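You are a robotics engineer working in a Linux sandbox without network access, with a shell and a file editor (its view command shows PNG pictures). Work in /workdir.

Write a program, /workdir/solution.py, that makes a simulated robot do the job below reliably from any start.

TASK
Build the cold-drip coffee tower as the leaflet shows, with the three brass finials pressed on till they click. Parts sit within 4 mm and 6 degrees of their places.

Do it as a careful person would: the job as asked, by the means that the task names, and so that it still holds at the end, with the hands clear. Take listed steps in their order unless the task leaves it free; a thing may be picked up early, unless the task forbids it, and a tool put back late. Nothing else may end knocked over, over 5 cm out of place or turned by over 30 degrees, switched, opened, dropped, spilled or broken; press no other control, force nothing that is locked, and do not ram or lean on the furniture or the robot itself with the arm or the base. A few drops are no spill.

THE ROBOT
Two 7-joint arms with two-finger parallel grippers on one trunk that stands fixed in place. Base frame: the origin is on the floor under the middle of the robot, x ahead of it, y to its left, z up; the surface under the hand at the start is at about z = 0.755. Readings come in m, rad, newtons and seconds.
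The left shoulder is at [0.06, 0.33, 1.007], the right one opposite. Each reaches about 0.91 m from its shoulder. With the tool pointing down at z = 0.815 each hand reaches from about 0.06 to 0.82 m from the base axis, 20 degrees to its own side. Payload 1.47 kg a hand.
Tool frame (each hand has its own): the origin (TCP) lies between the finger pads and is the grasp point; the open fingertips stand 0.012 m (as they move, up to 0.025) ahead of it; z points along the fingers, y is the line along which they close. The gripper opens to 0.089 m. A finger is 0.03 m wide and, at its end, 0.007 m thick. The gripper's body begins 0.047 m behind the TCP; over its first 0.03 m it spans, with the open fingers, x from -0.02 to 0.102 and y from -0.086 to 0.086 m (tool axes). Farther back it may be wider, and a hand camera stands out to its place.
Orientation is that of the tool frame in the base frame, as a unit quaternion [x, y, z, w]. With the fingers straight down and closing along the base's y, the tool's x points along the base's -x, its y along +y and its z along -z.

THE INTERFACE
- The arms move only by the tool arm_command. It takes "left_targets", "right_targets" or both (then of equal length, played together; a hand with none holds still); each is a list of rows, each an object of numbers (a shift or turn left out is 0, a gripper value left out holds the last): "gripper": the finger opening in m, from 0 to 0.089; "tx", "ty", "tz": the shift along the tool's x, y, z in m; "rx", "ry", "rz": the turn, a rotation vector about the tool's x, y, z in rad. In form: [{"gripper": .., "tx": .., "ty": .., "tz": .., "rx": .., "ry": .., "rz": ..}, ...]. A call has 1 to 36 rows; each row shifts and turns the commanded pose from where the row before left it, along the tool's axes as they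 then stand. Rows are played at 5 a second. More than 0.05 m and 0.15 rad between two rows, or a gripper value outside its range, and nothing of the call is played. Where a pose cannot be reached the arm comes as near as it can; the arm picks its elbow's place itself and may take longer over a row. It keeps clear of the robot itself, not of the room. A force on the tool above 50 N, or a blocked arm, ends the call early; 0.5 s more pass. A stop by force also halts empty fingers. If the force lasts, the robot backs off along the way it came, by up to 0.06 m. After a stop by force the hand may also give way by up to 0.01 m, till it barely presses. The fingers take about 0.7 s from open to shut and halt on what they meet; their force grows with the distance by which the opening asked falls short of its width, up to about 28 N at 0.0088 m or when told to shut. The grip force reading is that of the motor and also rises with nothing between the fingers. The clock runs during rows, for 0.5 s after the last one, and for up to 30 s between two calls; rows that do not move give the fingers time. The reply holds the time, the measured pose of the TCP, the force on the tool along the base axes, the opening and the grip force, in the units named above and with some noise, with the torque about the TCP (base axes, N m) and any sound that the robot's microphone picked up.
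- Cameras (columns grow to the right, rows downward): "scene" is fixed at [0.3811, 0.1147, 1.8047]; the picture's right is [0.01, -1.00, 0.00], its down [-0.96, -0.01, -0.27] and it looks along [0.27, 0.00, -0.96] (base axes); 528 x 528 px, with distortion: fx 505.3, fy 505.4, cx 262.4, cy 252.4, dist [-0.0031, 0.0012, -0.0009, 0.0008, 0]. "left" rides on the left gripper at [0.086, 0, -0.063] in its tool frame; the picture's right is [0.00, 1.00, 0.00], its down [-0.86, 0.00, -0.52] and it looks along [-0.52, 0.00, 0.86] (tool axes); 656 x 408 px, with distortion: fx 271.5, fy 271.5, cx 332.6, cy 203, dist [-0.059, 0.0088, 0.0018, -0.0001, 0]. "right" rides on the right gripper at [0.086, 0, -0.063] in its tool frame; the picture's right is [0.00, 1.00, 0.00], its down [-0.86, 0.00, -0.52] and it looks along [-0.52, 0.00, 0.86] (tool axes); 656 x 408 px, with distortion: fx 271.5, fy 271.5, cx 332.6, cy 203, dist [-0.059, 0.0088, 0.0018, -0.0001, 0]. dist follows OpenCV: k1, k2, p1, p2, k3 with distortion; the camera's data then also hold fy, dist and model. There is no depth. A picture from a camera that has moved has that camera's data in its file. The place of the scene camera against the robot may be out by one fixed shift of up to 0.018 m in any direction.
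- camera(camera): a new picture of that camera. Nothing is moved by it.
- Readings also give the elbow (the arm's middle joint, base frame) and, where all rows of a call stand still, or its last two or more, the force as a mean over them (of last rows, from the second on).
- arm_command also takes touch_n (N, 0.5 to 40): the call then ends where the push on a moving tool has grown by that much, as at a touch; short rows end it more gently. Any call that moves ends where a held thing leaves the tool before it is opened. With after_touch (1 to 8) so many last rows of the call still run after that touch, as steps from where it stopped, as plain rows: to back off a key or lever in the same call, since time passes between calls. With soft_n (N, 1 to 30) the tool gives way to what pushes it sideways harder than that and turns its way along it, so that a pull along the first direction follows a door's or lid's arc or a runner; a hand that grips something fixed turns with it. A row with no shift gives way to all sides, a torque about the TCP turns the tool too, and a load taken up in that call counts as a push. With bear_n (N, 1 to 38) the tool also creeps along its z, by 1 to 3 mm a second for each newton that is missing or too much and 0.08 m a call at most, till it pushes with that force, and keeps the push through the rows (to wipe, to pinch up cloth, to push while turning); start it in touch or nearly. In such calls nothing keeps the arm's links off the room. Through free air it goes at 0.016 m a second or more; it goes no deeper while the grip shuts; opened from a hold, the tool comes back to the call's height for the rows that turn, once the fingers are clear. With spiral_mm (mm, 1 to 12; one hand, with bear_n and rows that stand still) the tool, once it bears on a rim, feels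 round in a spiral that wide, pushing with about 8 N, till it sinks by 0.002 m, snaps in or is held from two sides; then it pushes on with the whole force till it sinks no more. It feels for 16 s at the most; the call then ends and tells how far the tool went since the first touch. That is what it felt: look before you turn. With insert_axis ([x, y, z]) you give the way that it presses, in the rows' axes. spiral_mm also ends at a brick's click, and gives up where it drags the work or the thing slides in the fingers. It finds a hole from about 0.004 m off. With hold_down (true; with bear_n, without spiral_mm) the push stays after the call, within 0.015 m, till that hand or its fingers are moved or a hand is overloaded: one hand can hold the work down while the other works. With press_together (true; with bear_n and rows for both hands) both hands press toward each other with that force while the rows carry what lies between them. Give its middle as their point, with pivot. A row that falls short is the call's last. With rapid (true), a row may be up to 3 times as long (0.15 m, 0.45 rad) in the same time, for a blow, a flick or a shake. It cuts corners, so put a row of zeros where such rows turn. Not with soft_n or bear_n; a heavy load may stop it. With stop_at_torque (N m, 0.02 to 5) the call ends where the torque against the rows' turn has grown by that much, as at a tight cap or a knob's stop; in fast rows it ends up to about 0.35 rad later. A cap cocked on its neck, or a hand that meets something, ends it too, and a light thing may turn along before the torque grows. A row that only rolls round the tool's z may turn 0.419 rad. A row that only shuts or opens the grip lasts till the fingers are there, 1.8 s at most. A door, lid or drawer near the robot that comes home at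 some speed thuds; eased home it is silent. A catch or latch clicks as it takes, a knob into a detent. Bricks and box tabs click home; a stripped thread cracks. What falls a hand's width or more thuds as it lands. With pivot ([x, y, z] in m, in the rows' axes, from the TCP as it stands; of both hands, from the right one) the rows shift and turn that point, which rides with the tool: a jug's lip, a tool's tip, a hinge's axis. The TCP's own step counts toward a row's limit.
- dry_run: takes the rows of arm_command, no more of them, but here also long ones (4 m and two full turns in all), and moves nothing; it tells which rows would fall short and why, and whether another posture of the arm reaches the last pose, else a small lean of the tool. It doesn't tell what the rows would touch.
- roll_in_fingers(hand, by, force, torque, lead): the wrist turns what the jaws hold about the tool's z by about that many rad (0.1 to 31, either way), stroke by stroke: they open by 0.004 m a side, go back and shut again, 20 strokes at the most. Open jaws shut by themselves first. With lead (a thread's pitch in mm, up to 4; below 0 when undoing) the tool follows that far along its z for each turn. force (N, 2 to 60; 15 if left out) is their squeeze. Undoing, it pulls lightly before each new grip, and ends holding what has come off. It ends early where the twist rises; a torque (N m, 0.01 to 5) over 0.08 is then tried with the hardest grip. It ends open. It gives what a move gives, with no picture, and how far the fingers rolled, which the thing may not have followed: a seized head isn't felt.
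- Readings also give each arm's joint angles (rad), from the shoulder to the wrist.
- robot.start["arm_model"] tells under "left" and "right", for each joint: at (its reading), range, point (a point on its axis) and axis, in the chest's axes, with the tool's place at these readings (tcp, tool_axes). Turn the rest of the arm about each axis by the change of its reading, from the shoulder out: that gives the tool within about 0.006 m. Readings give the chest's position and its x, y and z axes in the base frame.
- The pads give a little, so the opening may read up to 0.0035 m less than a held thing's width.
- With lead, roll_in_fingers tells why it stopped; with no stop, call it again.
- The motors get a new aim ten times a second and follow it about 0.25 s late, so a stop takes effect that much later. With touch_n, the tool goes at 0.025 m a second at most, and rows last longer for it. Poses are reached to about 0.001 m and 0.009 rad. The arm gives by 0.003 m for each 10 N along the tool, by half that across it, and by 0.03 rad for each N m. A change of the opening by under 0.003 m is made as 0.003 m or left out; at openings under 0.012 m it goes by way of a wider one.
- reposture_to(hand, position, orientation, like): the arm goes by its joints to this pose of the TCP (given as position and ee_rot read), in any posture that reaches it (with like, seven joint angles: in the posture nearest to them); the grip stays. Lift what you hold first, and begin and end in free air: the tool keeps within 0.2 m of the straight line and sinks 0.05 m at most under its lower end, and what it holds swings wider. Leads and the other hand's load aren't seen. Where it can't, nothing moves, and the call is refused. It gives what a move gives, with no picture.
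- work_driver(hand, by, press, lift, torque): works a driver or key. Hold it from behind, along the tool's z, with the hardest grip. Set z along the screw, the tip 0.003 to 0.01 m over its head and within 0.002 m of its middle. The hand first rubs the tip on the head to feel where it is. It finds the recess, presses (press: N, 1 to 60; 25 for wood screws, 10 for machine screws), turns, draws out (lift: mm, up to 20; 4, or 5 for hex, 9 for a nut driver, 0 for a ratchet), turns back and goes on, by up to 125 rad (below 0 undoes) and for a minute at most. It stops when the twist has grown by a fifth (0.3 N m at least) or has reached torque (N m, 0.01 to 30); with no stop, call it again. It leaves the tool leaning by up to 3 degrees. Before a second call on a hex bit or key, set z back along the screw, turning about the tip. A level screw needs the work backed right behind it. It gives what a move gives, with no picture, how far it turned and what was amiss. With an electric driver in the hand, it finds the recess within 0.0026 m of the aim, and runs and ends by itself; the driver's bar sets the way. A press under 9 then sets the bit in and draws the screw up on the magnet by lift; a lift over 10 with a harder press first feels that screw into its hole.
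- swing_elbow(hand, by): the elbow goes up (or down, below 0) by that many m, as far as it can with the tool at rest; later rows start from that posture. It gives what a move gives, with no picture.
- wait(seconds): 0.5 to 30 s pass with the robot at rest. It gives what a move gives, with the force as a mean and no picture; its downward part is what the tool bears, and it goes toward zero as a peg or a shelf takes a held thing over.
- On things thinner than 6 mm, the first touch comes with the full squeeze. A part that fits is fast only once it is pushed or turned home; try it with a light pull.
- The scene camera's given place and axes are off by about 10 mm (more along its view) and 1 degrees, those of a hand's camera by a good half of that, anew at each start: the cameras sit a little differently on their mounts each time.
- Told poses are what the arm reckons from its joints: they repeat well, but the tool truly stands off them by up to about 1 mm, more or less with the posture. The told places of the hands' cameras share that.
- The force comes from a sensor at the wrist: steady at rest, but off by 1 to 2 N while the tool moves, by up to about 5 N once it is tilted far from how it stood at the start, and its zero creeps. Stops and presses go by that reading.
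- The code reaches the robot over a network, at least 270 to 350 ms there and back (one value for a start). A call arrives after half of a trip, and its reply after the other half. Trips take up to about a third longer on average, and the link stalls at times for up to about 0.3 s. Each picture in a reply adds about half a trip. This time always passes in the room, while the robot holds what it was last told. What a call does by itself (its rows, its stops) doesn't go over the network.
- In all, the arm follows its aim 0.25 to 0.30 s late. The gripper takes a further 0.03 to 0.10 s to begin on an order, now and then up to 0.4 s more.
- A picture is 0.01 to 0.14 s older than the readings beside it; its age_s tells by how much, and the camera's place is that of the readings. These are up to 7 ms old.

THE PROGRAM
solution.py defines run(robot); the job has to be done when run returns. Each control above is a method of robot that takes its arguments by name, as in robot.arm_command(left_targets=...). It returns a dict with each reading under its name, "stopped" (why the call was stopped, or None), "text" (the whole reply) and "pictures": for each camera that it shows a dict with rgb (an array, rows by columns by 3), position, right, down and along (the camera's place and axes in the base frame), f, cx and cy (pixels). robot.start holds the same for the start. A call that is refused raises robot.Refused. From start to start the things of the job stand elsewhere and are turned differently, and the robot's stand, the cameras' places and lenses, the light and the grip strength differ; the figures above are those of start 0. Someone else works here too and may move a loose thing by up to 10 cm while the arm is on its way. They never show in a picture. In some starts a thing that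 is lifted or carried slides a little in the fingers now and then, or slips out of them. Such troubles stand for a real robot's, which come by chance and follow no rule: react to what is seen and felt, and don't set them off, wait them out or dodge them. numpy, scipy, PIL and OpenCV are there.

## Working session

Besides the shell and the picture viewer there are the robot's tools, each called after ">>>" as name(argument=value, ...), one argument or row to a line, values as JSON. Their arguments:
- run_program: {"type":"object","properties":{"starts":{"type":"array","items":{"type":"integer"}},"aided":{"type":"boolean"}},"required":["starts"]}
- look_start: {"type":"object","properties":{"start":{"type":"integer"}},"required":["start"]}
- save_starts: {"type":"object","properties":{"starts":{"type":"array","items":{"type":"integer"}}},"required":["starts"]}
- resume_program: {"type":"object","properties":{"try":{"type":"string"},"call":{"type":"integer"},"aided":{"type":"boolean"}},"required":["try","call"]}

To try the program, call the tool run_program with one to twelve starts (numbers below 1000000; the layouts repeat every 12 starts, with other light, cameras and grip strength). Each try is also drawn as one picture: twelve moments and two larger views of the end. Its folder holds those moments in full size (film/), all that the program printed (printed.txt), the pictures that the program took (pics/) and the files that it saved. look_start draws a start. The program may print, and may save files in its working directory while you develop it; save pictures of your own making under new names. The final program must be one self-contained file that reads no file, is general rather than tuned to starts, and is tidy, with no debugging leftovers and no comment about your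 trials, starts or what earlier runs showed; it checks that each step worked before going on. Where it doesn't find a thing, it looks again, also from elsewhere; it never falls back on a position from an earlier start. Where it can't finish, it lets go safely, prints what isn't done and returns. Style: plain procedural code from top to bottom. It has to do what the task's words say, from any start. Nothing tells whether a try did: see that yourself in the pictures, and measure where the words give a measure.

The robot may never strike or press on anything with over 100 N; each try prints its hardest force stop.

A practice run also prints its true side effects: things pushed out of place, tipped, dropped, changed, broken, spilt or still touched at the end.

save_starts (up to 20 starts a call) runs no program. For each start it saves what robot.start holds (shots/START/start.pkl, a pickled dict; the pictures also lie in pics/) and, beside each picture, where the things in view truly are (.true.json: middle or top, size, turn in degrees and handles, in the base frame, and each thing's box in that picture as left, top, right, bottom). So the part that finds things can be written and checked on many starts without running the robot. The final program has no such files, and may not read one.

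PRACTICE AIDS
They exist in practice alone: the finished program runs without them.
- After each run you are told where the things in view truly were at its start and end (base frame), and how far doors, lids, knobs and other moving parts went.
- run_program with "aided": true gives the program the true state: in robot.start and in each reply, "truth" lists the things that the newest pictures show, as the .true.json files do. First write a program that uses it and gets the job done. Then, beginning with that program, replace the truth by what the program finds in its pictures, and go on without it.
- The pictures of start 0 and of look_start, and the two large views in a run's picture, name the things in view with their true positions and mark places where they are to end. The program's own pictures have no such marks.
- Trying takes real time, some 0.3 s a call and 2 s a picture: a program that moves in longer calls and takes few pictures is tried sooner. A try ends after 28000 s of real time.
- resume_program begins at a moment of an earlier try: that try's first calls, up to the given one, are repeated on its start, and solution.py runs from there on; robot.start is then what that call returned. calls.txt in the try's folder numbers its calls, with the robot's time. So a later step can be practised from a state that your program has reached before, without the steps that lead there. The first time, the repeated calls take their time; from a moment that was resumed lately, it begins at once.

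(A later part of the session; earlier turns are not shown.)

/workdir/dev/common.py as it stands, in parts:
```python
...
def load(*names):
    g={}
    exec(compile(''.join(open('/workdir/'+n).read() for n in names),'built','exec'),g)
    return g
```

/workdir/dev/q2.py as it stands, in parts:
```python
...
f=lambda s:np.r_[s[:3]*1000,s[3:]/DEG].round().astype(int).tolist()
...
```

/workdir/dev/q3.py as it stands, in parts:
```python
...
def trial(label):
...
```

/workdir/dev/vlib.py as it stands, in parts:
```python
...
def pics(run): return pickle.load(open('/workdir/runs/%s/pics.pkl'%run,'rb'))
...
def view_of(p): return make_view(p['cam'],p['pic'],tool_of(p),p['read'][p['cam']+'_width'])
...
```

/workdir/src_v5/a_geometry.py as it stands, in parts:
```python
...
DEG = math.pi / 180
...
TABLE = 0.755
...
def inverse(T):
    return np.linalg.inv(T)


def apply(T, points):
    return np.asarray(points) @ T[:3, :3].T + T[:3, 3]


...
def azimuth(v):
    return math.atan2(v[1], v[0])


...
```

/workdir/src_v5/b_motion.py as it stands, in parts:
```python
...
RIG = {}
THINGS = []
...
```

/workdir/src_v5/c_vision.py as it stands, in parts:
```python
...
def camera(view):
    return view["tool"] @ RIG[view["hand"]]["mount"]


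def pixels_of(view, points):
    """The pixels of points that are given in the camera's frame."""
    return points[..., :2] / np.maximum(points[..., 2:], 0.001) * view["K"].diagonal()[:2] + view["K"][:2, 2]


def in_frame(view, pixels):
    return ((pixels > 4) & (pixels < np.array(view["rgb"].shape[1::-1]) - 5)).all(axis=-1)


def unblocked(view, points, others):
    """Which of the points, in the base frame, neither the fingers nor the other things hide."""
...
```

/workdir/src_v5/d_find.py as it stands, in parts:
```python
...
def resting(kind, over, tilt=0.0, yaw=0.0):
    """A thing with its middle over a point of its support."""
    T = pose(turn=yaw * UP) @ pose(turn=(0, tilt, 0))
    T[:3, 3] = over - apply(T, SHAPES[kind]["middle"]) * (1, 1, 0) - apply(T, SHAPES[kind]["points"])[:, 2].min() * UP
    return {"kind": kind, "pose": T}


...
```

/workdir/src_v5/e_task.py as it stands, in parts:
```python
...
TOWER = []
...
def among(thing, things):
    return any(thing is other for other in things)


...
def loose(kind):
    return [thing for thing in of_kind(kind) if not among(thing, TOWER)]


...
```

```bash
cd /workdir && cat > dev/w1.py <<'EOF'
"the scene of the failed try, offline"
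from q2 import *
from q3lib import *
P=pics('013_start227')
p=[p for p in P if sum(p['tower'])==14][0]
THINGS[:]=[dict(t) for t in p['things']]; TOWER[:]=[t for t,fl in zip(THINGS,p['tower']) if fl]; TOWER.sort(key=lambda t:t['kind']!='base')
for t in THINGS:
    if t['kind'] in ('base','leaflet','tray','reservoir','finial'): print(t['kind'],np.round(t['pose'][:3,3]*1000),round(azimuth(t['pose'][:3,0])/DEG))
THINGS[:]=[t for t in THINGS if not among(t,loose('finial'))]
for az in range(0,360,45):
    part=resting('finial',np.array([.734,.012,TABLE]),90*DEG,az*DEG)
    THINGS.append(part); trial('az%d'%az); THINGS.pop()
EOF
sed -n '1,/^rng=/p' dev/q3.py | sed '$d' > dev/q3lib.py; cd dev && time python w1.py; python - <<'EOF'
from PIL import Image
import glob
fs=sorted(glob.glob('/workdir/runs/017_start1211/pics/*.png'))
print([f.split('/')[-1] for f in fs[-50:-30]])
EOF
```

```text
base [602. 109. 755.] 117
leaflet [746. 102. 755.] 0
tray [ 590. -195.  755.] 0
tray [585. 398. 755.] 6
finial [667. 105. 991.] 117
finial [ 582. -195.  760.] 0
finial [573. 167. 991.] 117
reservoir [ 660. -279.  760.] 0
az0 finial at [132. -97.  10.] tilt 90 az 0 -> right (19, -20, 8) [726, 11, 785, 10, 24] [569, -123, 790, 83, 24] spot 90 19 s
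    to   plain n17 room 27 (ends 40 27) gap 1000 strain 0.48 swerve 0 0.1s
    load plain n12 room 13 (ends 12 40) gap 19 strain 0.66 swerve 0 0.3s
    park plain n17 room 15 (ends 13 40) gap 1000 strain 0.64 swerve 0 0.1s
az45 finial at [132. -97.  10.] tilt 90 az 45 -> left (19, -20, 8) [723, 3, 782, 35, 60] [617, -139, 787, 20, 60] spot 90 17 s
    to   plain n23 room 18 (ends 40 18) gap 1000 strain 0.81 swerve 0 3.5s
    load plain n8 room 14 (ends 14 38) gap 19 strain 0.56 swerve 0 0.1s
    park plain n25 room 14 (ends 14 40) gap 1000 strain 0.86 swerve 0 5.2s
az90 finial at [132. -97.  10.] tilt 90 az 90 -> NO PLAN 31 s
az135 finial at [132. -97.  10.] tilt 90 az 135 -> right (19, -20, 8) [734, 9, 784, 175, -12] [533, 330, 779, 14, 63] spot 15 37 s
    to   plain n25 room 23 (ends 40 23) gap 1000 strain 1.13 swerve 0 0.1s
    load wind0.20 n40 room 12 (ends 10 32) gap 17 strain 1.06 swerve 97 12.8s
    park plain n25 room 16 (ends 14 40) gap 1000 strain 1.04 swerve 0 0.1s
az180 finial at [132. -97.  10.] tilt 90 az 180 -> right (19, 3, 11) [724, 10, 784, 190, -12] [575, 38, 1014, 117, 78] seat 7 s
    to   plain n26 room 29 (ends 40 29) gap 1000 strain 0.91 swerve 0 0.1s
    load wind0.20 n22 room 17 (ends 15 32) gap 16 strain 0.93 swerve 43 9.4s
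    park plain n26 room 20 (ends 17 40) gap 1000 strain 0.88 swerve 0 0.1s
az225 finial at [132. -97.  10.] tilt 90 az -135 -> left (19, 3, 11) [718, 1, 782, 35, 60] [556, 41, 1023, -128, -30] seat 11 s
    to   plain n23 room 22 (ends 40 22) gap 1000 strain 0.78 swerve 0 3.6s
    load plain n35 room 18 (ends 18 36) gap 16 strain 0.71 swerve 19 8.0s
    park plain n25 room 18 (ends 18 40) gap 1000 strain 0.82 swerve 0 4.8s
az270 finial at [132. -97.  10.] tilt 90 az -90 -> right (19, 3, 11) [726, 0, 785, -120, -24] [536, 329, 794, 24, 51] spot 15 30 s
    to   plain n18 room 28 (ends 40 28) gap 1000 strain 0.48 swerve 0 0.1s
    load wind0.20 n35 room 19 (ends 15 40) gap 19 strain 0.66 swerve 90 15.2s
    park plain n18 room 11 (ends 9 40) gap 1000 strain 0.43 swerve 0 0.1s
az315 finial at [132. -97.  10.] tilt 90 az -45 -> right (19, 3, 11) [741, 13, 784, 175, -12] [566, -110, 789, -47, -12] spot 90 37 s
    to   plain n25 room 20 (ends 40 20) gap 1000 strain 1.26 swerve 0 0.1s
    load wind0.20 n30 room 4 (ends 3 40) gap 17 strain 1.20 swerve 0 7.5s
    park plain n25 room 10 (ends 8 40) gap 1000 strain 1.17 swerve 0 0.1s
['350_left.png', '354_left.png', '356_left.png', '358_left.png', '360_left.png', '363_left.png', '365_left.png', '369_left.png', '371_left.png', '374_left.png', '376_left.png', '378_left.png', '380_left.png', '384_left.png', '387_left.png', '389_left.png', '391_left.png', '393_left.png', '395_left.png', '399_left.png']
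real	4m31.437s
user	4m29.489s
sys	0m0.657s
```

```bash
cd /workdir && python - <<'EOF'
from PIL import Image
import glob,json
fs=sorted(glob.glob('/workdir/runs/017_start1211/pics/*.png'))
n=[f for f in fs if 280<=int(f.split('/')[-1][:3])<=345]
print([f.split('/')[-1] for f in n])
EOF
```

```text
['284_right.png', '286_right.png', '290_right.png', '294_right.png', '299_right.png', '310_right.png', '312_right.png', '316_right.png', '320_right.png', '323_left.png', '333_left.png', '335_left.png', '339_left.png', '341_left.png', '343_left.png', '345_left.png']
```

```bash
cd /workdir && python - <<'EOF'
from PIL import Image
import glob,json
d='/workdir/runs/017_start1211/pics/'
fs=sorted(glob.glob(d+'*.png'))
print([f.split('/')[-1][:-4] for f in fs[-22:]])
sel=fs[-19:-10]
W=Image.new('RGB',(656*3,408*3))
for k,f in enumerate(sel): W.paste(Image.open(f),(656*(k%3),408*(k//3)))
W=W.resize((1476,918)); W.save('/tmp/s.png'); print(sel)
EOF
```

```text
['421_left', '423_left', '425_left', '429_left', '432_left', '434_left', '436_left', '438_left', '440_left', '444_left', '447_left', '449_left', '451_left', '453_left', '455_left', '459_left', '461_left', '464_left', '466_left', '468_left', '470_left', '474_left']
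['/workdir/runs/017_start1211/pics/429_left.png', '/workdir/runs/017_start1211/pics/432_left.png', '/workdir/runs/017_start1211/pics/434_left.png', '/workdir/runs/017_start1211/pics/436_left.png', '/workdir/runs/017_start1211/pics/438_left.png', '/workdir/runs/017_start1211/pics/440_left.png', '/workdir/runs/017_start1211/pics/444_left.png', '/workdir/runs/017_start1211/pics/447_left.png', '/workdir/runs/017_start1211/pics/449_left.png']
```

View /tmp/s.png

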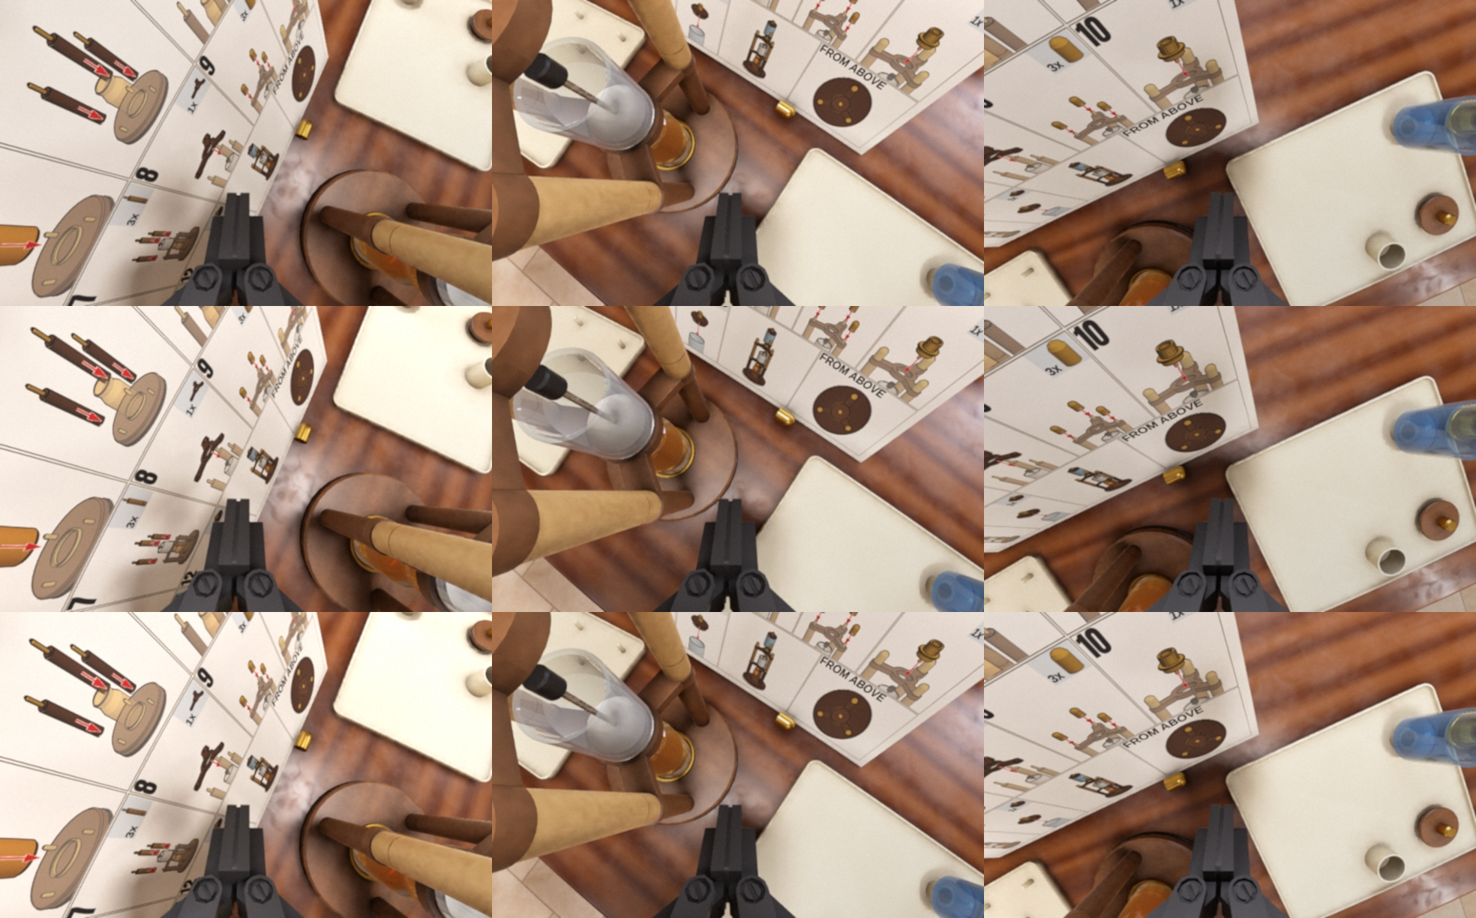

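```bash
cd /workdir && cat src/d_find.py | sed -n 1,245p; ls shots | head -30; python - <<'EOF'
import json,glob
f=sorted(glob.glob('/workdir/shots/11/pics/*scene.true.json'))
print(f)
if f:
    d=json.load(open(f[0]))
    d=d if isinstance(d,list) else d.get('things',d)
    for t in d:
        if 'leaf' in str(t) or 'card' in str(t): print(t)
EOF
```

```text
# ---------------------------------------------------------------- finding things

# Lowest and highest warmth, log(r / b), and yellowness, log(g * g / r / b).
WOOD, BRASS, WHITE = ((0.25, -0.14), (1.1, 0.1)), ((0.4, 0.24), (3, 2)), ((-0.06, -0.09), (0.45, 0.13))
COLOURS = {"base": WOOD, "bracket": WOOD, "hub": WOOD, "lid": WOOD, "dark post": WOOD, "finial": BRASS, "nozzle": BRASS,
           "filter": WHITE, "chamber": WHITE, "holder": WHITE, "leaflet": WHITE, "tray": WHITE, "pale post": ((0.45, 0.05), (1.2, 0.33)),
           "carafe": ((0.4, -0.25), (3, 0.35)), "reservoir": ((-1, -0.12), (0.06, 0.15))}
# The tilts, in degrees, at which a part comes to rest on its side or its head.
FALLEN = {"carafe": (90, 100), "dark post": (90,), "pale post": (90,), "chamber": (90, 180), "filter": (104,),
          "finial": (90,), "nozzle": (42, 65, 114, 180), "reservoir": (90, 180), "lid": (148,), "bracket": ()}
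CLUTTER = 0.25


def grid(step, *reaches):
    """Shifts along x, y and z within the reaches; in mm."""
    axes = [np.arange(-int(reach / step), int(reach / step) + 1) * step * MM for reach in reaches]
    return np.stack(np.meshgrid(*axes), axis=-1).reshape(-1, 3)


def spots(view, thing, points, shifts):
    """Rows and columns of a thing's points for each shift of it, and which of them are in the picture."""
    eye = camera(view)
    seen = apply(inverse(eye) @ thing["pose"], points).astype(np.float32) + (shifts @ eye[:3, :3]).astype(np.float32)[:, None]
    column, row = (pixels_of(view, seen) + 0.5).astype(np.int32).transpose(2, 0, 1)
    inside = (row >= 0) & (row < view["faint"].shape[0]) & (column >= 0) & (column < view["faint"].shape[1])
    return row * inside, column * inside, inside


def outline_match(views, thing, others, shifts=np.zeros((1, 3)), most=1000):
    """For each shift of a thing: how many pixels of its outline lie on edges, and how many are in view."""
    matched, shown = np.zeros(len(shifts)), np.full(len(shifts), 1e-6)
    for view in views:
        points, _, normals, lengths = sight(view, thing, others)
        every = 1 + len(points) // most
        rows, columns, inside = spots(view, thing, points[::every], shifts)
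        bins = np.rint(np.arctan2(normals[::every, 1], normals[::every, 0]) * BINS / math.pi).astype(int) % BINS
        matched += (view["echoes"][bins, rows, columns] * inside) @ lengths[::every] * every / 255
        shown += inside @ lengths[::every] * every
    return matched, shown


def colour_match(views, thing, shifts=np.zeros((1, 3)), probes=None, colour=None):
    """For each shift of a thing: the share of it that has its colour in the pictures, or of some probes that have another."""
    (low, high), probes = colour or COLOURS[thing["kind"]], SHAPES[thing["kind"]]["probes"] if probes is None else probes
    matched, shown = np.zeros(len(shifts)), np.full(len(shifts), 1e-6)
    for view in views:
        rows, columns, inside = spots(view, thing, probes, shifts)
        tones = view["tones"][rows, columns]
        matched += (((tones > low) & (tones < high)).all(axis=2) & inside).sum(axis=1)
        shown += inside.sum(axis=1)
    return matched / shown


def framing(views, thing):
    return [view for view in views if in_frame(view, pixels_of(view, apply(inverse(camera(view)), middle_of(thing))))]


def showing(views, thing):
    """The views that have the middle of a thing in the frame and clear of the fingers."""
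    return [view for view in framing(views, thing) if unblocked(view, middle_of(thing)[None], ())[0]]


def of_kind(kind):
    return [thing for thing in THINGS if thing["kind"] == kind]


def support(place):
    """The height of what lies under a place: a bracket of the tower, its base, a tray or the table."""
    decks = [bracket["pose"][2, 3] + 0.01 for bracket in of_kind("bracket") if level_distance(place, middle_of(bracket)) < 0.08]
    decks = [deck for deck in decks if TABLE + 0.1 < deck < place[2]]
    if decks:
        return max(decks)
    if any(level_distance(place, base["pose"][:3, 3]) < 0.086 for base in of_kind("base")):
        return TABLE + 0.024
    on_tray = any((np.abs(apply(inverse(tray["pose"]), place)[:2]) < (0.125, 0.15)).all() for tray in of_kind("tray"))
    return TRAY_FLOOR if on_tray else TABLE


def resting(kind, over, tilt=0.0, yaw=0.0):
    """A thing with its middle over a point of its support."""
    T = pose(turn=yaw * UP) @ pose(turn=(0, tilt, 0))
    T[:3, 3] = over - apply(T, SHAPES[kind]["middle"]) * (1, 1, 0) - apply(T, SHAPES[kind]["points"])[:, 2].min() * UP
    return {"kind": kind, "pose": T}


def attitudes_of(kind, tilts):
    """Pairs of a tilt and a yaw, all round for each of some tilts in degrees."""
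    round_count = max(12, SHAPES[kind]["reach"] / 0.0012)
    return [(tilt, yaw) for tilt in np.multiply(tilts, DEG)
            for yaw in np.linspace(0, 2 * math.pi, max(1, round(math.sin(tilt) * round_count)), endpoint=False)]


def spins(thing):
    """The turns about its own axis, in degrees, that make a thing look different."""
    return np.outer(range(0, 120, 4) if thing["kind"] in ("base", "bracket") else (0,), thing["pose"][:3, 2])


def turned(thing, turn):
    """The pose of a thing after a turn about its middle."""
    return pose(middle_of(thing), turn) @ shifted(thing["pose"], -middle_of(thing))


def unexplained(view, slack):
    """A view without the edges of the things that are known, and with the others widened by some pixels."""
    known = np.zeros(view["faint"].shape, np.uint8)
    for thing in THINGS:
        columns, rows = np.rint(sight(view, thing, THINGS)[1]).astype(int).T
        known[rows, columns] = 1
    echoes = view["echoes"] * (1 - cv2.dilate(known, np.ones((5, 5))))
    return {**view, "echoes": np.array([cv2.blur(cv2.dilate(echo, np.ones((slack, slack))), (slack, slack)) for echo in echoes])}


def guesses(kind, views, tiles, attitudes, rises=(0,)):
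    """Coarse poses round some places and in some attitudes in which a thing fits the pictures, the best first."""
    outline = "hub" if kind == "bracket" else kind
    shifts, found = np.vstack([grid(4, 24, 24, 0) + rise * MM * UP for rise in rises]), []
    table_edge = min((tray["pose"][0, 3] - 0.21 for tray in of_kind("tray")), default=0)
    for tile in (tile for tile in tiles if tile[0] > table_edge):
        tile = np.r_[tile[:2], max(support(tile), TRAY_FLOOR) - 0.002]
        thing = resting(outline, tile, attitudes[0][0])
        near = showing(views, thing)[:6]
        if len(framing(views, thing)) < min(2, len(views)) or colour_match(near, thing, shifts).max() < 0.2:
            continue
        for tilt, yaw in attitudes:
            thing = resting(outline, tile, tilt, yaw)
            colour = colour_match(near, thing, shifts)
            wanted = shifts[colour > 0.3]
            if len(wanted):
                matched, shown = outline_match(near, thing, (), wanted, 50)
                merit = (matched - CLUTTER * shown) / np.sqrt(shown) * np.minimum(colour[colour > 0.3], 0.7)
                for _ in range(2):
                    found.append((merit.max(), {"kind": kind, "pose": shifted(thing["pose"], wanted[merit.argmax()])}))
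                    merit[np.linalg.norm(wanted - wanted[merit.argmax()], axis=1) < 0.018] = -math.inf
    found = [thing for merit, thing in sorted(found, key=lambda pair: -pair[0]) if merit > 0]
    return [thing for thing in found if not any(collides(thing, leaflet) for leaflet in of_kind("leaflet"))]


def home_in(thing, views, others, shifts, turns=((0, 0, 0),)):
    """Moves a thing by that one of the shifts and of the turns, in degrees, with which it fits best."""
    best, others = (-math.inf,), [other for other in others if other is not thing]
    for turn in turns:
        trial = {"kind": thing["kind"], "pose": turned(thing, np.multiply(turn, DEG))}
        matched, shown = outline_match(views, trial, others, shifts, 150)
        merit = matched - CLUTTER * shown
        best = max(best, (merit.max(), shifted(trial["pose"], shifts[merit.argmax()])), key=lambda pair: pair[0])
    thing["pose"] = best[1]


def traced(thing, views):
    """From 0 to 1: how well the outline of a thing, as it stands, lies on the edges of the pictures."""
    matched, shown = outline_match(views, thing, THINGS)
    return float(matched[0] / (shown[0] + 40))


def agreement(thing, views):
    """The same, less where the colour is wrong."""
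    return traced(thing, views) * min(1, 0.3 + colour_match(showing(views, thing), thing)[0])


def unlike(things, count, gap, angle):
    """The first few of the things that differ from one another, and from the known ones, by a gap or an angle."""
    kept = []
    for thing in things:
        if len(kept) < count and all(np.linalg.norm(middle_of(thing) - middle_of(other)) > gap
                                     or thing["pose"][:3, 2] @ other["pose"][:3, 2] < math.cos(angle * DEG)
                                     for other in kept + of_kind(thing["kind"])):
            kept.append(thing)
    return kept


def standing_candidates(kind, views, tiles, count):
    """The best few upright poses of a thing round some places, each fitted and judged."""
    attitudes = [(0, yaw * DEG) for yaw in (range(-9, 10, 3) if kind in ("leaflet", "tray") else (0,))]
    found = unlike(guesses(kind, [unexplained(view, 1) for view in views], tiles, attitudes), count, 0.012, 180)
    for thing in found:
        near = showing(views, thing)
        thing["pose"][2, 3] = TABLE if kind in ("base", "tray", "leaflet") else support(middle_of(thing))
        home_in(thing, near, THINGS, grid(1, 5, 5, 0), spins(thing))
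        fit([(view, thing, THINGS) for view in near], [([thing], give((3, 3, 0), (0, 0, 5)))], (3, 2, 2))
        thing["agreement"] = agreement(thing, views)
    return found


def fit_fallen(thing, views, bare, props):
    """Fits and judges a part that may lie or lean anyhow; where nothing props it up, it has one of its resting tilts."""
    kind, near = thing["kind"], showing(views, thing)
    home_in(thing, near, THINGS, grid(1, 5, 5, 0), spins(thing))
    for step, shown in ((7, showing(bare, thing)), (3, near)):
        home_in(thing, shown, THINGS, grid(1.5, 4.5, 4.5, 4.5), grid(step, step, step, 0) / MM @ thing["pose"][:3, :3].T)
    fit([(view, thing, THINGS) for view in near], [([thing], give((3, 3, 3), (5, 5, 5)))], (4, 3, 2, 2))
    lean = min((tilt_of(thing["pose"]) - tilt * DEG for tilt in (0, *FALLEN[kind])), key=abs)
    if props.query(points_of(thing))[0].min() > 0.01:
        thing["pose"], lean = turned(thing, lean * unit(np.cross(thing["pose"][:3, 2], UP))), 0
        thing["pose"][2, 3] += support(middle_of(thing)) - points_of(thing)[:, 2].min()
        fit([(view, thing, THINGS) for view in near], [([thing], give((3, 3, 0.3), (1, 1, 5)))], (3, 2, 2))
    pin = np.outer(SHAPES[kind]["height"] - np.linspace(0.004, 0.02, 6), UP)
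    pinless = "post" in kind and colour_match(near, thing, probes=pin, colour=BRASS)[0] < 0.2
    thing["agreement"] = agreement(thing, views) - 0.02 - 0.05 * (abs(lean) > 8 * DEG) - 0.15 * pinless
    return thing


def fallen_candidates(kind, views, tiles, count):
    """The best few poses of a fallen part round some places; the very best are also tried end for end."""
    bare, props, found = [unexplained(view, 3) for view in views], cKDTree(obstacles()), []
    rough, fine = ([0], [0, 10]) if kind == "bracket" else ([*FALLEN[kind], 0, 30, 60], np.linspace(0, 180, 14))
    for place in unlike(guesses(kind, bare, tiles, attitudes_of(kind, rough)), count, 0.03, 180):
        for thing in unlike(guesses(kind, bare, [middle_of(place)], attitudes_of(kind, fine), (0, 9)), 4, 0.008, 18):
            found.append(fit_fallen(thing, views, bare, props))
    for thing in sorted(found, key=lambda thing: -thing["agreement"])[:0 if kind == "bracket" else 2]:
        across = level(azimuth(thing["pose"][:3, 2]) + math.pi / 2)
        found.append(fit_fallen({"kind": kind, "pose": turned(thing, math.pi * across)}, views, bare, props))
    return found


def collides(thing, other):
    """Whether two things would stand in one another, or the first in or behind the leaflet."""
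    if other["kind"] == "leaflet":
        x, y, _ = apply(inverse(other["pose"]), middle_of(thing))
        return x > -0.005 and abs(y) < 0.22
    if other["kind"] in ("tray", "peg", "collar"):
        return thing["kind"] == "tray" and level_distance(middle_of(thing), middle_of(other)) < 0.2
    one, two = (apply(each["pose"], SHAPES[each["kind"]]["core"]) for each in (thing, other))
    return np.linalg.norm(middle_of(thing) - middle_of(other)) < 0.015 or cKDTree(one).query(two)[0].min() < 0.0015


def recognise(views, wanted, tiles, likeliest, least, fallen_too=()):
    """Adds to THINGS, and returns, those of the wanted kinds that the views show well enough, rather near the likeliest place than far."""
    found, missing, known = [], list(wanted), len(THINGS)
    for kind in dict.fromkeys(wanted):
        found += standing_candidates(kind, views, tiles, wanted.count(kind) + 3)
        found += fallen_candidates(kind, views, tiles, wanted.count(kind) + 4) if kind in fallen_too else []
    for thing in sorted(found, key=lambda thing: 0.2 * level_distance(middle_of(thing), likeliest) - thing["agreement"]):
        if thing["kind"] in missing and thing["agreement"] > least and not any(collides(thing, other) for other in THINGS):
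            missing.remove(thing["kind"])
            THINGS.append(thing)
    return THINGS[known:]


# The outline of an open finger in the tool frame: straight pieces, in mm.
FINGER = (((15.5, 51.6, -2), (15.5, 51.5, 9)), ((15.5, 50.3, 9.9), (15.5, 47, 9.7)),
          ((11, 44.5, 10.6), (-11, 44.5, 10.6)), ((-14.7, 44.5, 6), (-14.8, 44.5, -22)))
MOUNT_GIVE = give((5, 5, 8), (0.4, 0.4, 0.3))

0
1
10
11
2
3
4
5
6
7
8
9
['/workdir/shots/11/pics/000_scene.true.json']
```

```bash
cd /workdir && python - <<'EOF'
from PIL import Image
import glob,json
d='/workdir/runs/017_start1211/pics/'
W=Image.new('RGB',(1500,500))
for k,(n,c) in enumerate((('429_left',(405,175)),('432_left',(392,145)),('434_left',(255,226)))):
    im=Image.open(d+n+'.png').crop((c[0]-60,c[1]-60,c[0]+60,c[1]+60)).resize((500,500),Image.BICUBIC); W.paste(im,(500*k,0))
    j=json.load(open(d+n+'.json')); print(j)
W.save('/tmp/s.png')
EOF
```

```text
{'position': [0.7745, 0.1193, 1.0348], 'right': [-0.9063, -0.4226, 0.0015], 'down': [-0.4176, 0.8952, -0.1558], 'along': [0.0645, -0.1419, -0.9878], 'f': 271.5, 'cx': 332.6, 'cy': 203.0, 'fy': 271.5, 'dist': [-0.059, 0.0088, 0.0018, -0.0001, 0], 'model': 'radial', 'age_s': 0.082}
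{'position': [0.6056, 0.0049, 1.0346], 'right': [0.569, -0.8223, 0.0006], 'down': [-0.8122, -0.562, -0.1566], 'along': [0.1292, 0.0886, -0.9876], 'f': 271.5, 'cx': 332.6, 'cy': 203.0, 'fy': 271.5, 'dist': [-0.059, 0.0088, 0.0018, -0.0001, 0], 'model': 'radial', 'age_s': 0.099}
{'position': [0.7453, -0.0693, 1.0247], 'right': [-0.4277, -0.9039, -0.0003], 'down': [-0.8988, 0.4252, 0.1067], 'along': [-0.0962, 0.046, -0.9943], 'f': 271.5, 'cx': 332.6, 'cy': 203.0, 'fy': 271.5, 'dist': [-0.059, 0.0088, 0.0018, -0.0001, 0], 'model': 'radial', 'age_s': 0.075}
```

View /tmp/s.png

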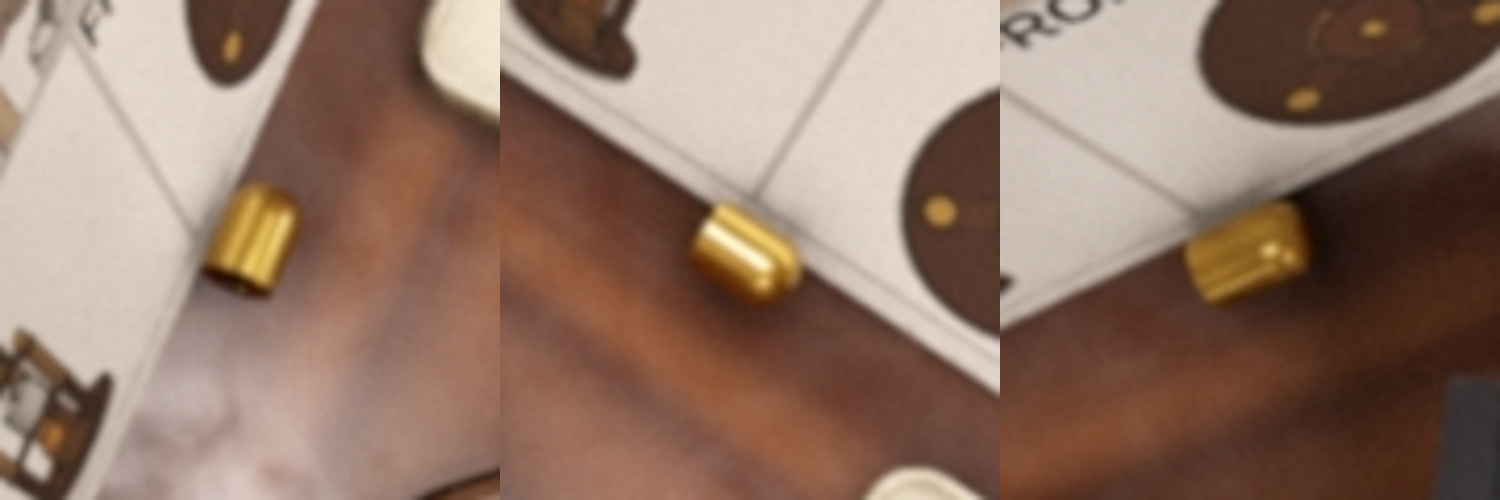

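```bash
cd /workdir/dev && cat > w2.py <<'EOF'
from vlib import *
import json
from PIL import Image
d='/workdir/runs/017_start1211/pics/'
fs=sorted(glob.glob(d+'*.png'))
print([os.path.basename(f) for f in fs[:16]])
def load_pic(f):
    j=json.load(open(f[:-4]+'.json')); j['rgb']=np.array(Image.open(f).convert('RGB')); return j
t=json.load(open('/workdir/shots/11/pics/000_scene.true.json'))
print(str(t)[:600])
P=pics('013_start227')
p=[p for p in P if sum(p['tower'])==14][0]
L=[t for t in p['things'] if t['kind']=='leaflet'][0]; print(L['pose'])
for r in sorted(glob.glob('/workdir/runs/01[03]*')):
    for l in open(r+'/log.txt'):
        if ' leaflet [' in l or ' base [' in l: print(os.path.basename(r)[-3:],int(os.path.basename(r)[-3:])%12,l[7:60].strip(),end=' | ')
    print()
EOF
python w2.py; sed -n 1,75p ../src/c_vision.py
```

```text
['000_left.png', '000_right.png', '000_scene.png', '007_left.png', '010_left.png', '012_left.png', '015_left.png', '017_left.png', '020_left.png', '024_right.png', '026_right.png', '029_right.png', '031_right.png', '034_right.png', '036_right.png', '041_right.png']
{'time_s': 0.0, 'things': [{'name': 'tower base', 'centre': [0.603, 0.109, 0.775], 'size': [0.176, 0.172, 0.04], 'yaw': -93.0, 'tilt': 0, 'foot_top_z': [0.755, 0.795], 'box': [191, 217, 267, 290]}, {'name': 'dark post', 'centre': [0.623, 0.519, 0.822], 'size': [0.022, 0.022, 0.124], 'yaw': -86.0, 'tilt': 0, 'foot_top_z': [0.76, 0.884], 'box': [60, 162, 80, 192]}, {'name': 'pale post', 'centre': [0.676, 0.471, 0.818], 'size': [0.022, 0.022, 0.116], 'yaw': -86.0, 'tilt': 0, 'foot_top_z': [0.76, 0.876], 'box': [91, 152, 108, 180]}, {'name': 'dark post', 'centre': [0.631, 0.414, 0.822], 'size': [0
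[[ 1.     -0.0041  0.      0.746 ]
 [ 0.0041  1.      0.      0.1019]
 [ 0.      0.      1.      0.755 ]
 [ 0.      0.      0.      1.    ]]
204 0 base [677.   91.9 755.3] 0.77 tilt 0 yaw 117 | 204 0 leaflet [795.5 102.5 755. ] 0.62 tilt 0 yaw -0 | 
205 1 base [676.9 -34.7 755.4] 0.74 tilt 0 yaw 113 | 205 1 leaflet [795.1 -49.9 755. ] 0.66 tilt 0 yaw -0 | 
206 2 base [606.3   6.9 754.6] 0.80 tilt 0 yaw -1 | 206 2 leaflet [743.7   1.2 755. ] 0.72 tilt 0 yaw -0 | 
207 3 base [611.6 -30.  755.2] 0.73 tilt 0 yaw 4 | 207 3 leaflet [751.4 -52.3 755. ] 0.69 tilt 0 yaw -1 | 
208 4 base [624.4  49.5 755.6] 0.77 tilt 0 yaw 4 | 208 4 leaflet [744.4  48.8 755. ] 0.69 tilt 0 yaw -0 | 
209 5 base [605.1 -22.9 755.4] 0.76 tilt 0 yaw 115 | 209 5 leaflet [746.8   0.2 755. ] 0.66 tilt 0 yaw 0 | 
210 6 base [649.7 101.5 754.9] 0.77 tilt 0 yaw 110 | 210 6 leaflet [799.8 101.5 755. ] 0.60 tilt 0 yaw -0 | 
211 7 base [589.6 -27.7 754.7] 0.79 tilt 0 yaw 8 | 211 7 leaflet [742.7 -49.7 755. ] 0.61 tilt 0 yaw 0 | 
212 8 base [576.8  94.  754.7] 0.80 tilt 0 yaw -0 | 212 8 leaflet [744.7 101.3 755. ] 0.66 tilt 0 yaw 0 | 
213 9 base [610.4  87.9 754.7] 0.74 tilt 0 yaw 3 | 213 9 leaflet [744.8 101.3 755. ] 0.72 tilt 0 yaw -0 | 
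214 10 base [667.1 132.8 755.2] 0.81 tilt 0 yaw 3 | 214 10 leaflet [794.9 152.6 755. ] 0.79 tilt 0 yaw 0 | 
215 11 base [602.6 108.5 755.1] 0.79 tilt 0 yaw 117 | 215 11 leaflet [745.6 101.9 755. ] 0.66 tilt 0 yaw 0 | 
204 0 base [677.1  92.4 755.1] 0.77 tilt 0 yaw 117 | 204 0 leaflet [796.7 101.1 755. ] 0.63 tilt 0 yaw 0 | 
209 5 base [604.8 -22.9 755.2] 0.75 tilt 0 yaw 115 | 209 5 leaflet [746.2  -1.4 755. ] 0.62 tilt 0 yaw 0 | 
212 8 base [576.7  93.8 754.9] 0.81 tilt 0 yaw -0 | 212 8 leaflet [744.9 101.3 755. ] 0.68 tilt 0 yaw 0 | 
214 10 base [666.7 132.7 755. ] 0.81 tilt 0 yaw 3 | 214 10 leaflet [794.  152.4 755. ] 0.79 tilt 0 yaw 0 | 
217 1 base [677.6 -34.8 754.7] 0.71 tilt 0 yaw 113 | 217 1 leaflet [795.3 -49.7 755. ] 0.67 tilt 0 yaw 0 | 
218 2 base [606.5   6.8 755.3] 0.77 tilt 0 yaw -1 | 218 2 leaflet [745.3   0.7 755. ] 0.65 tilt 0 yaw 0 | 
219 3 base [611.6 -30.6 754.3] 0.73 tilt 0 yaw 4 | 219 3 leaflet [751.6 -52.2 755. ] 0.70 tilt 0 yaw -0 | 
220 4 base [624.8  49.4 754.8] 0.74 tilt 0 yaw 4 | 220 4 leaflet [743.2  47.  755. ] 0.67 tilt 0 yaw 0 | 
222 6 base [649.6 102.1 755. ] 0.82 tilt 0 yaw 110 | 222 6 leaflet [796.8 102.9 755. ] 0.69 tilt 0 yaw -0 | 
223 7 base [589.1 -27.2 754.9] 0.77 tilt 0 yaw 8 | 223 7 leaflet [744.9 -48.6 755. ] 0.70 tilt 0 yaw 0 | 
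225 9 base [611.1  88.7 755.1] 0.70 tilt 0 yaw 3 | 225 9 leaflet [742.7 100.8 755. ] 0.66 tilt 0 yaw 0 | 
227 11 base [602.4 109.1 755.3] 0.76 tilt 0 yaw 117 | 227 11 leaflet [746.  101.9 755. ] 0.70 tilt 0 yaw 0 | 


# ---------------------------------------------------------------- outlines of shapes

def spacing_at(size):
    return min(max(size / 9, 0.0015), 0.004)


def prepare(shape):
    """Adds a shape's bands (strips of turned surface) and its rims and edges, as points with the two faces that meet there."""
    bands, creases = [], []
    for centre, profile in shape.get("lathes", ()):
        normals = unit(np.diff(profile, axis=0)) @ np.array([[0, -1], [1, 0]])
        bands += [np.r_[centre[:2], a, b, normal] for a, b, normal in zip(profile, profile[1:], normals)]
        for (r, z), before, after in zip(profile[1:], normals, [*normals[1:], (-1, 0)]):
            count = int(2 * math.pi * r / spacing_at(r))
            creases += [[centre + r * out + z * UP, np.cross(UP, out) * spacing_at(r),
                         before[0] * out + before[1] * UP, after[0] * out + after[1] * UP]
                        for out in map(level, np.linspace(0, 2 * math.pi, count, endpoint=False))]
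    for frame, half in shape.get("boxes", ()):
        for axis in range(3):
            run, one, other = np.roll(frame[:3, :3].T, -axis, axis=0)
            (length, wide, deep), spacing = np.roll(half, -axis), spacing_at(half.max())
            creases += [[frame[:3, 3] + s * run + u * wide * one + v * deep * other, run * spacing, u * one, v * other]
                        for u in (-1, 1) for v in (-1, 1) for s in np.arange(spacing / 2 - length, length, spacing)]
    shape.update(bands=np.array(bands).reshape(-1, 8), creases=np.array(creases))


for outline in SHAPES.values():
    prepare(outline)


def hidden(shape, eye, points):
    """Which of the points the shape hides from the eye; all in the shape's frame."""
    rays, start, end = unit(eye - points), 0.0012, np.linalg.norm(eye - points, axis=1)
    blocked = np.zeros(len(points), bool)
    if len(shape.get("bands", ())):
        cx, cy, r0, z0, r1, z1, nr, nz = shape["bands"].T
        x, y, z = points[:, :1] - cx, points[:, 1:2] - cy, points[:, 2:]
        u, v, w = rays.T[:, :, None]
        gap = nr * r0 + nz * (z0 - z)
        a = nr ** 2 * (u * u + v * v) - (nz * w) ** 2
        b = nr ** 2 * (x * u + y * v) + gap * nz * w
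        square = b * b - a * (nr ** 2 * (x * x + y * y) - gap ** 2) + 1e-16
        t = (np.sqrt(np.maximum(square, 0)) * np.array([1, -1])[:, None, None] - b) / np.where(a == 0, 1e-12, a)
        r, h = np.hypot(x + t * u, y + t * v) - r0, z + t * w - z0
        share = (r * (r1 - r0) + h * (z1 - z0)) / ((r1 - r0) ** 2 + (z1 - z0) ** 2)
        blocked |= ((t > start) & (t < end[:, None]) & (share >= 0) & (share <= 1) & (np.abs(r * nr + h * nz) < 1e-5)).any(axis=(0, 2))
    if len(shape.get("boxes", ())):
        frames, half = (np.array(column) for column in zip(*shape["boxes"]))
        local, slope = (points - frames[:, None, :3, 3]) @ frames[:, :3, :3], rays @ frames[:, :3, :3] + 1e-12
        enter, leave = (side * half[:, None] / np.abs(slope) - local / slope for side in (-1, 1))
        blocked |= (np.maximum(enter.max(axis=2), start) < np.minimum(leave.min(axis=2), end)).any(axis=0)
    return blocked


def contour(shape, eye):
    """Points and tangents of the lines that a shape shows to the eye; all in the shape's frame."""
    points, tangents, one, other = shape["creases"].transpose(1, 0, 2)
    front, back = (((eye - points) * face).sum(axis=1) > 0 for face in (one, other))
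    shown = (front != back) | (front & ((one * other).sum(axis=1) < 0.7))
    points, tangents = [points[shown]], [tangents[shown]]
    for cx, cy, r0, z0, r1, z1, nr, nz in shape["bands"][shape["bands"][:, 6] > 0.1]:
        centre = np.array([cx, cy, 0])
        grazing = (r0 - nz * (eye[2] - z0) / nr) / max(math.hypot(eye[0] - cx, eye[1] - cy), 1e-6)
        for side in (-1, 1) if abs(grazing) < 1 else ():
            out = level(azimuth(eye - centre) + side * math.acos(grazing))
            count = max(1, round(math.hypot(r1 - r0, z1 - z0) / spacing_at(r0)))
            step = ((r1 - r0) * out + (z1 - z0) * UP) / count
            points.append(centre + r0 * out + z0 * UP + (np.arange(count)[:, None] + 0.5) * step)
            tangents.append(np.tile(step, (count, 1)))
    points, tangents = np.vstack(points), np.vstack(tangents)
    shown = ~hidden(shape, eye, points)
    return points[shown], tangents[shown]
```

```bash
cd /workdir/dev && cat > w3.py <<'EOF'
from vlib import *
P=pics('013_start227')
L=[t for t in P[-1]['things'] if t['kind']=='leaflet'][0]
ims=[]
for k,p in enumerate(P):
    RIG[p['cam']]={'mount':P[-1]['mount'] if p['cam']==P[-1]['cam'] else [q for q in P if q['cam']==p['cam']][-1]['mount']}
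    v=view_of(p); eye=camera(v)
    c=apply(L['pose'],[0,-.21,0]); px=pixels_of(v,apply(inverse(eye),c))
    if in_frame(v,px) and np.linalg.norm(eye[:3,3]-c)<.36 and unblocked(v,c[None],[t for t in p['things'] if t['kind']!='leaflet'])[0]:
        im=cv2.resize(v['rgb'],None,fx=6,fy=6,interpolation=cv2.INTER_CUBIC)
        for t in np.arange(0,.05,.003):
            for q in ([0,-.21+t,0],[t*.5,-.21,t*.866]):
                u=(pixels_of(v,apply(inverse(eye)@L['pose'],q))+.5)*6-.5
                cv2.circle(im,tuple(int(round(a)) for a in u),2,(0,255,0),-1)
        u=((px+.5)*6).astype(int); im=np.pad(im,((200,200),(200,200),(0,0)))[u[1]+50:u[1]+350,u[0]+50:u[0]+350].copy()
        cv2.putText(im,str(np.round((eye[:3,3]-c)*1000)),(3,15),0,.5,(255,0,0),1)
        ims.append(im)
print(len(ims)); ims=ims[::max(1,len(ims)//8)][:8]
while len(ims)<8: ims.append(ims[0]*0)
cv2.imwrite('/tmp/s.png',np.vstack([np.hstack(ims[:4]),np.hstack(ims[4:8])])[...,::-1])
EOF
python w3.py
```

```text
13
```

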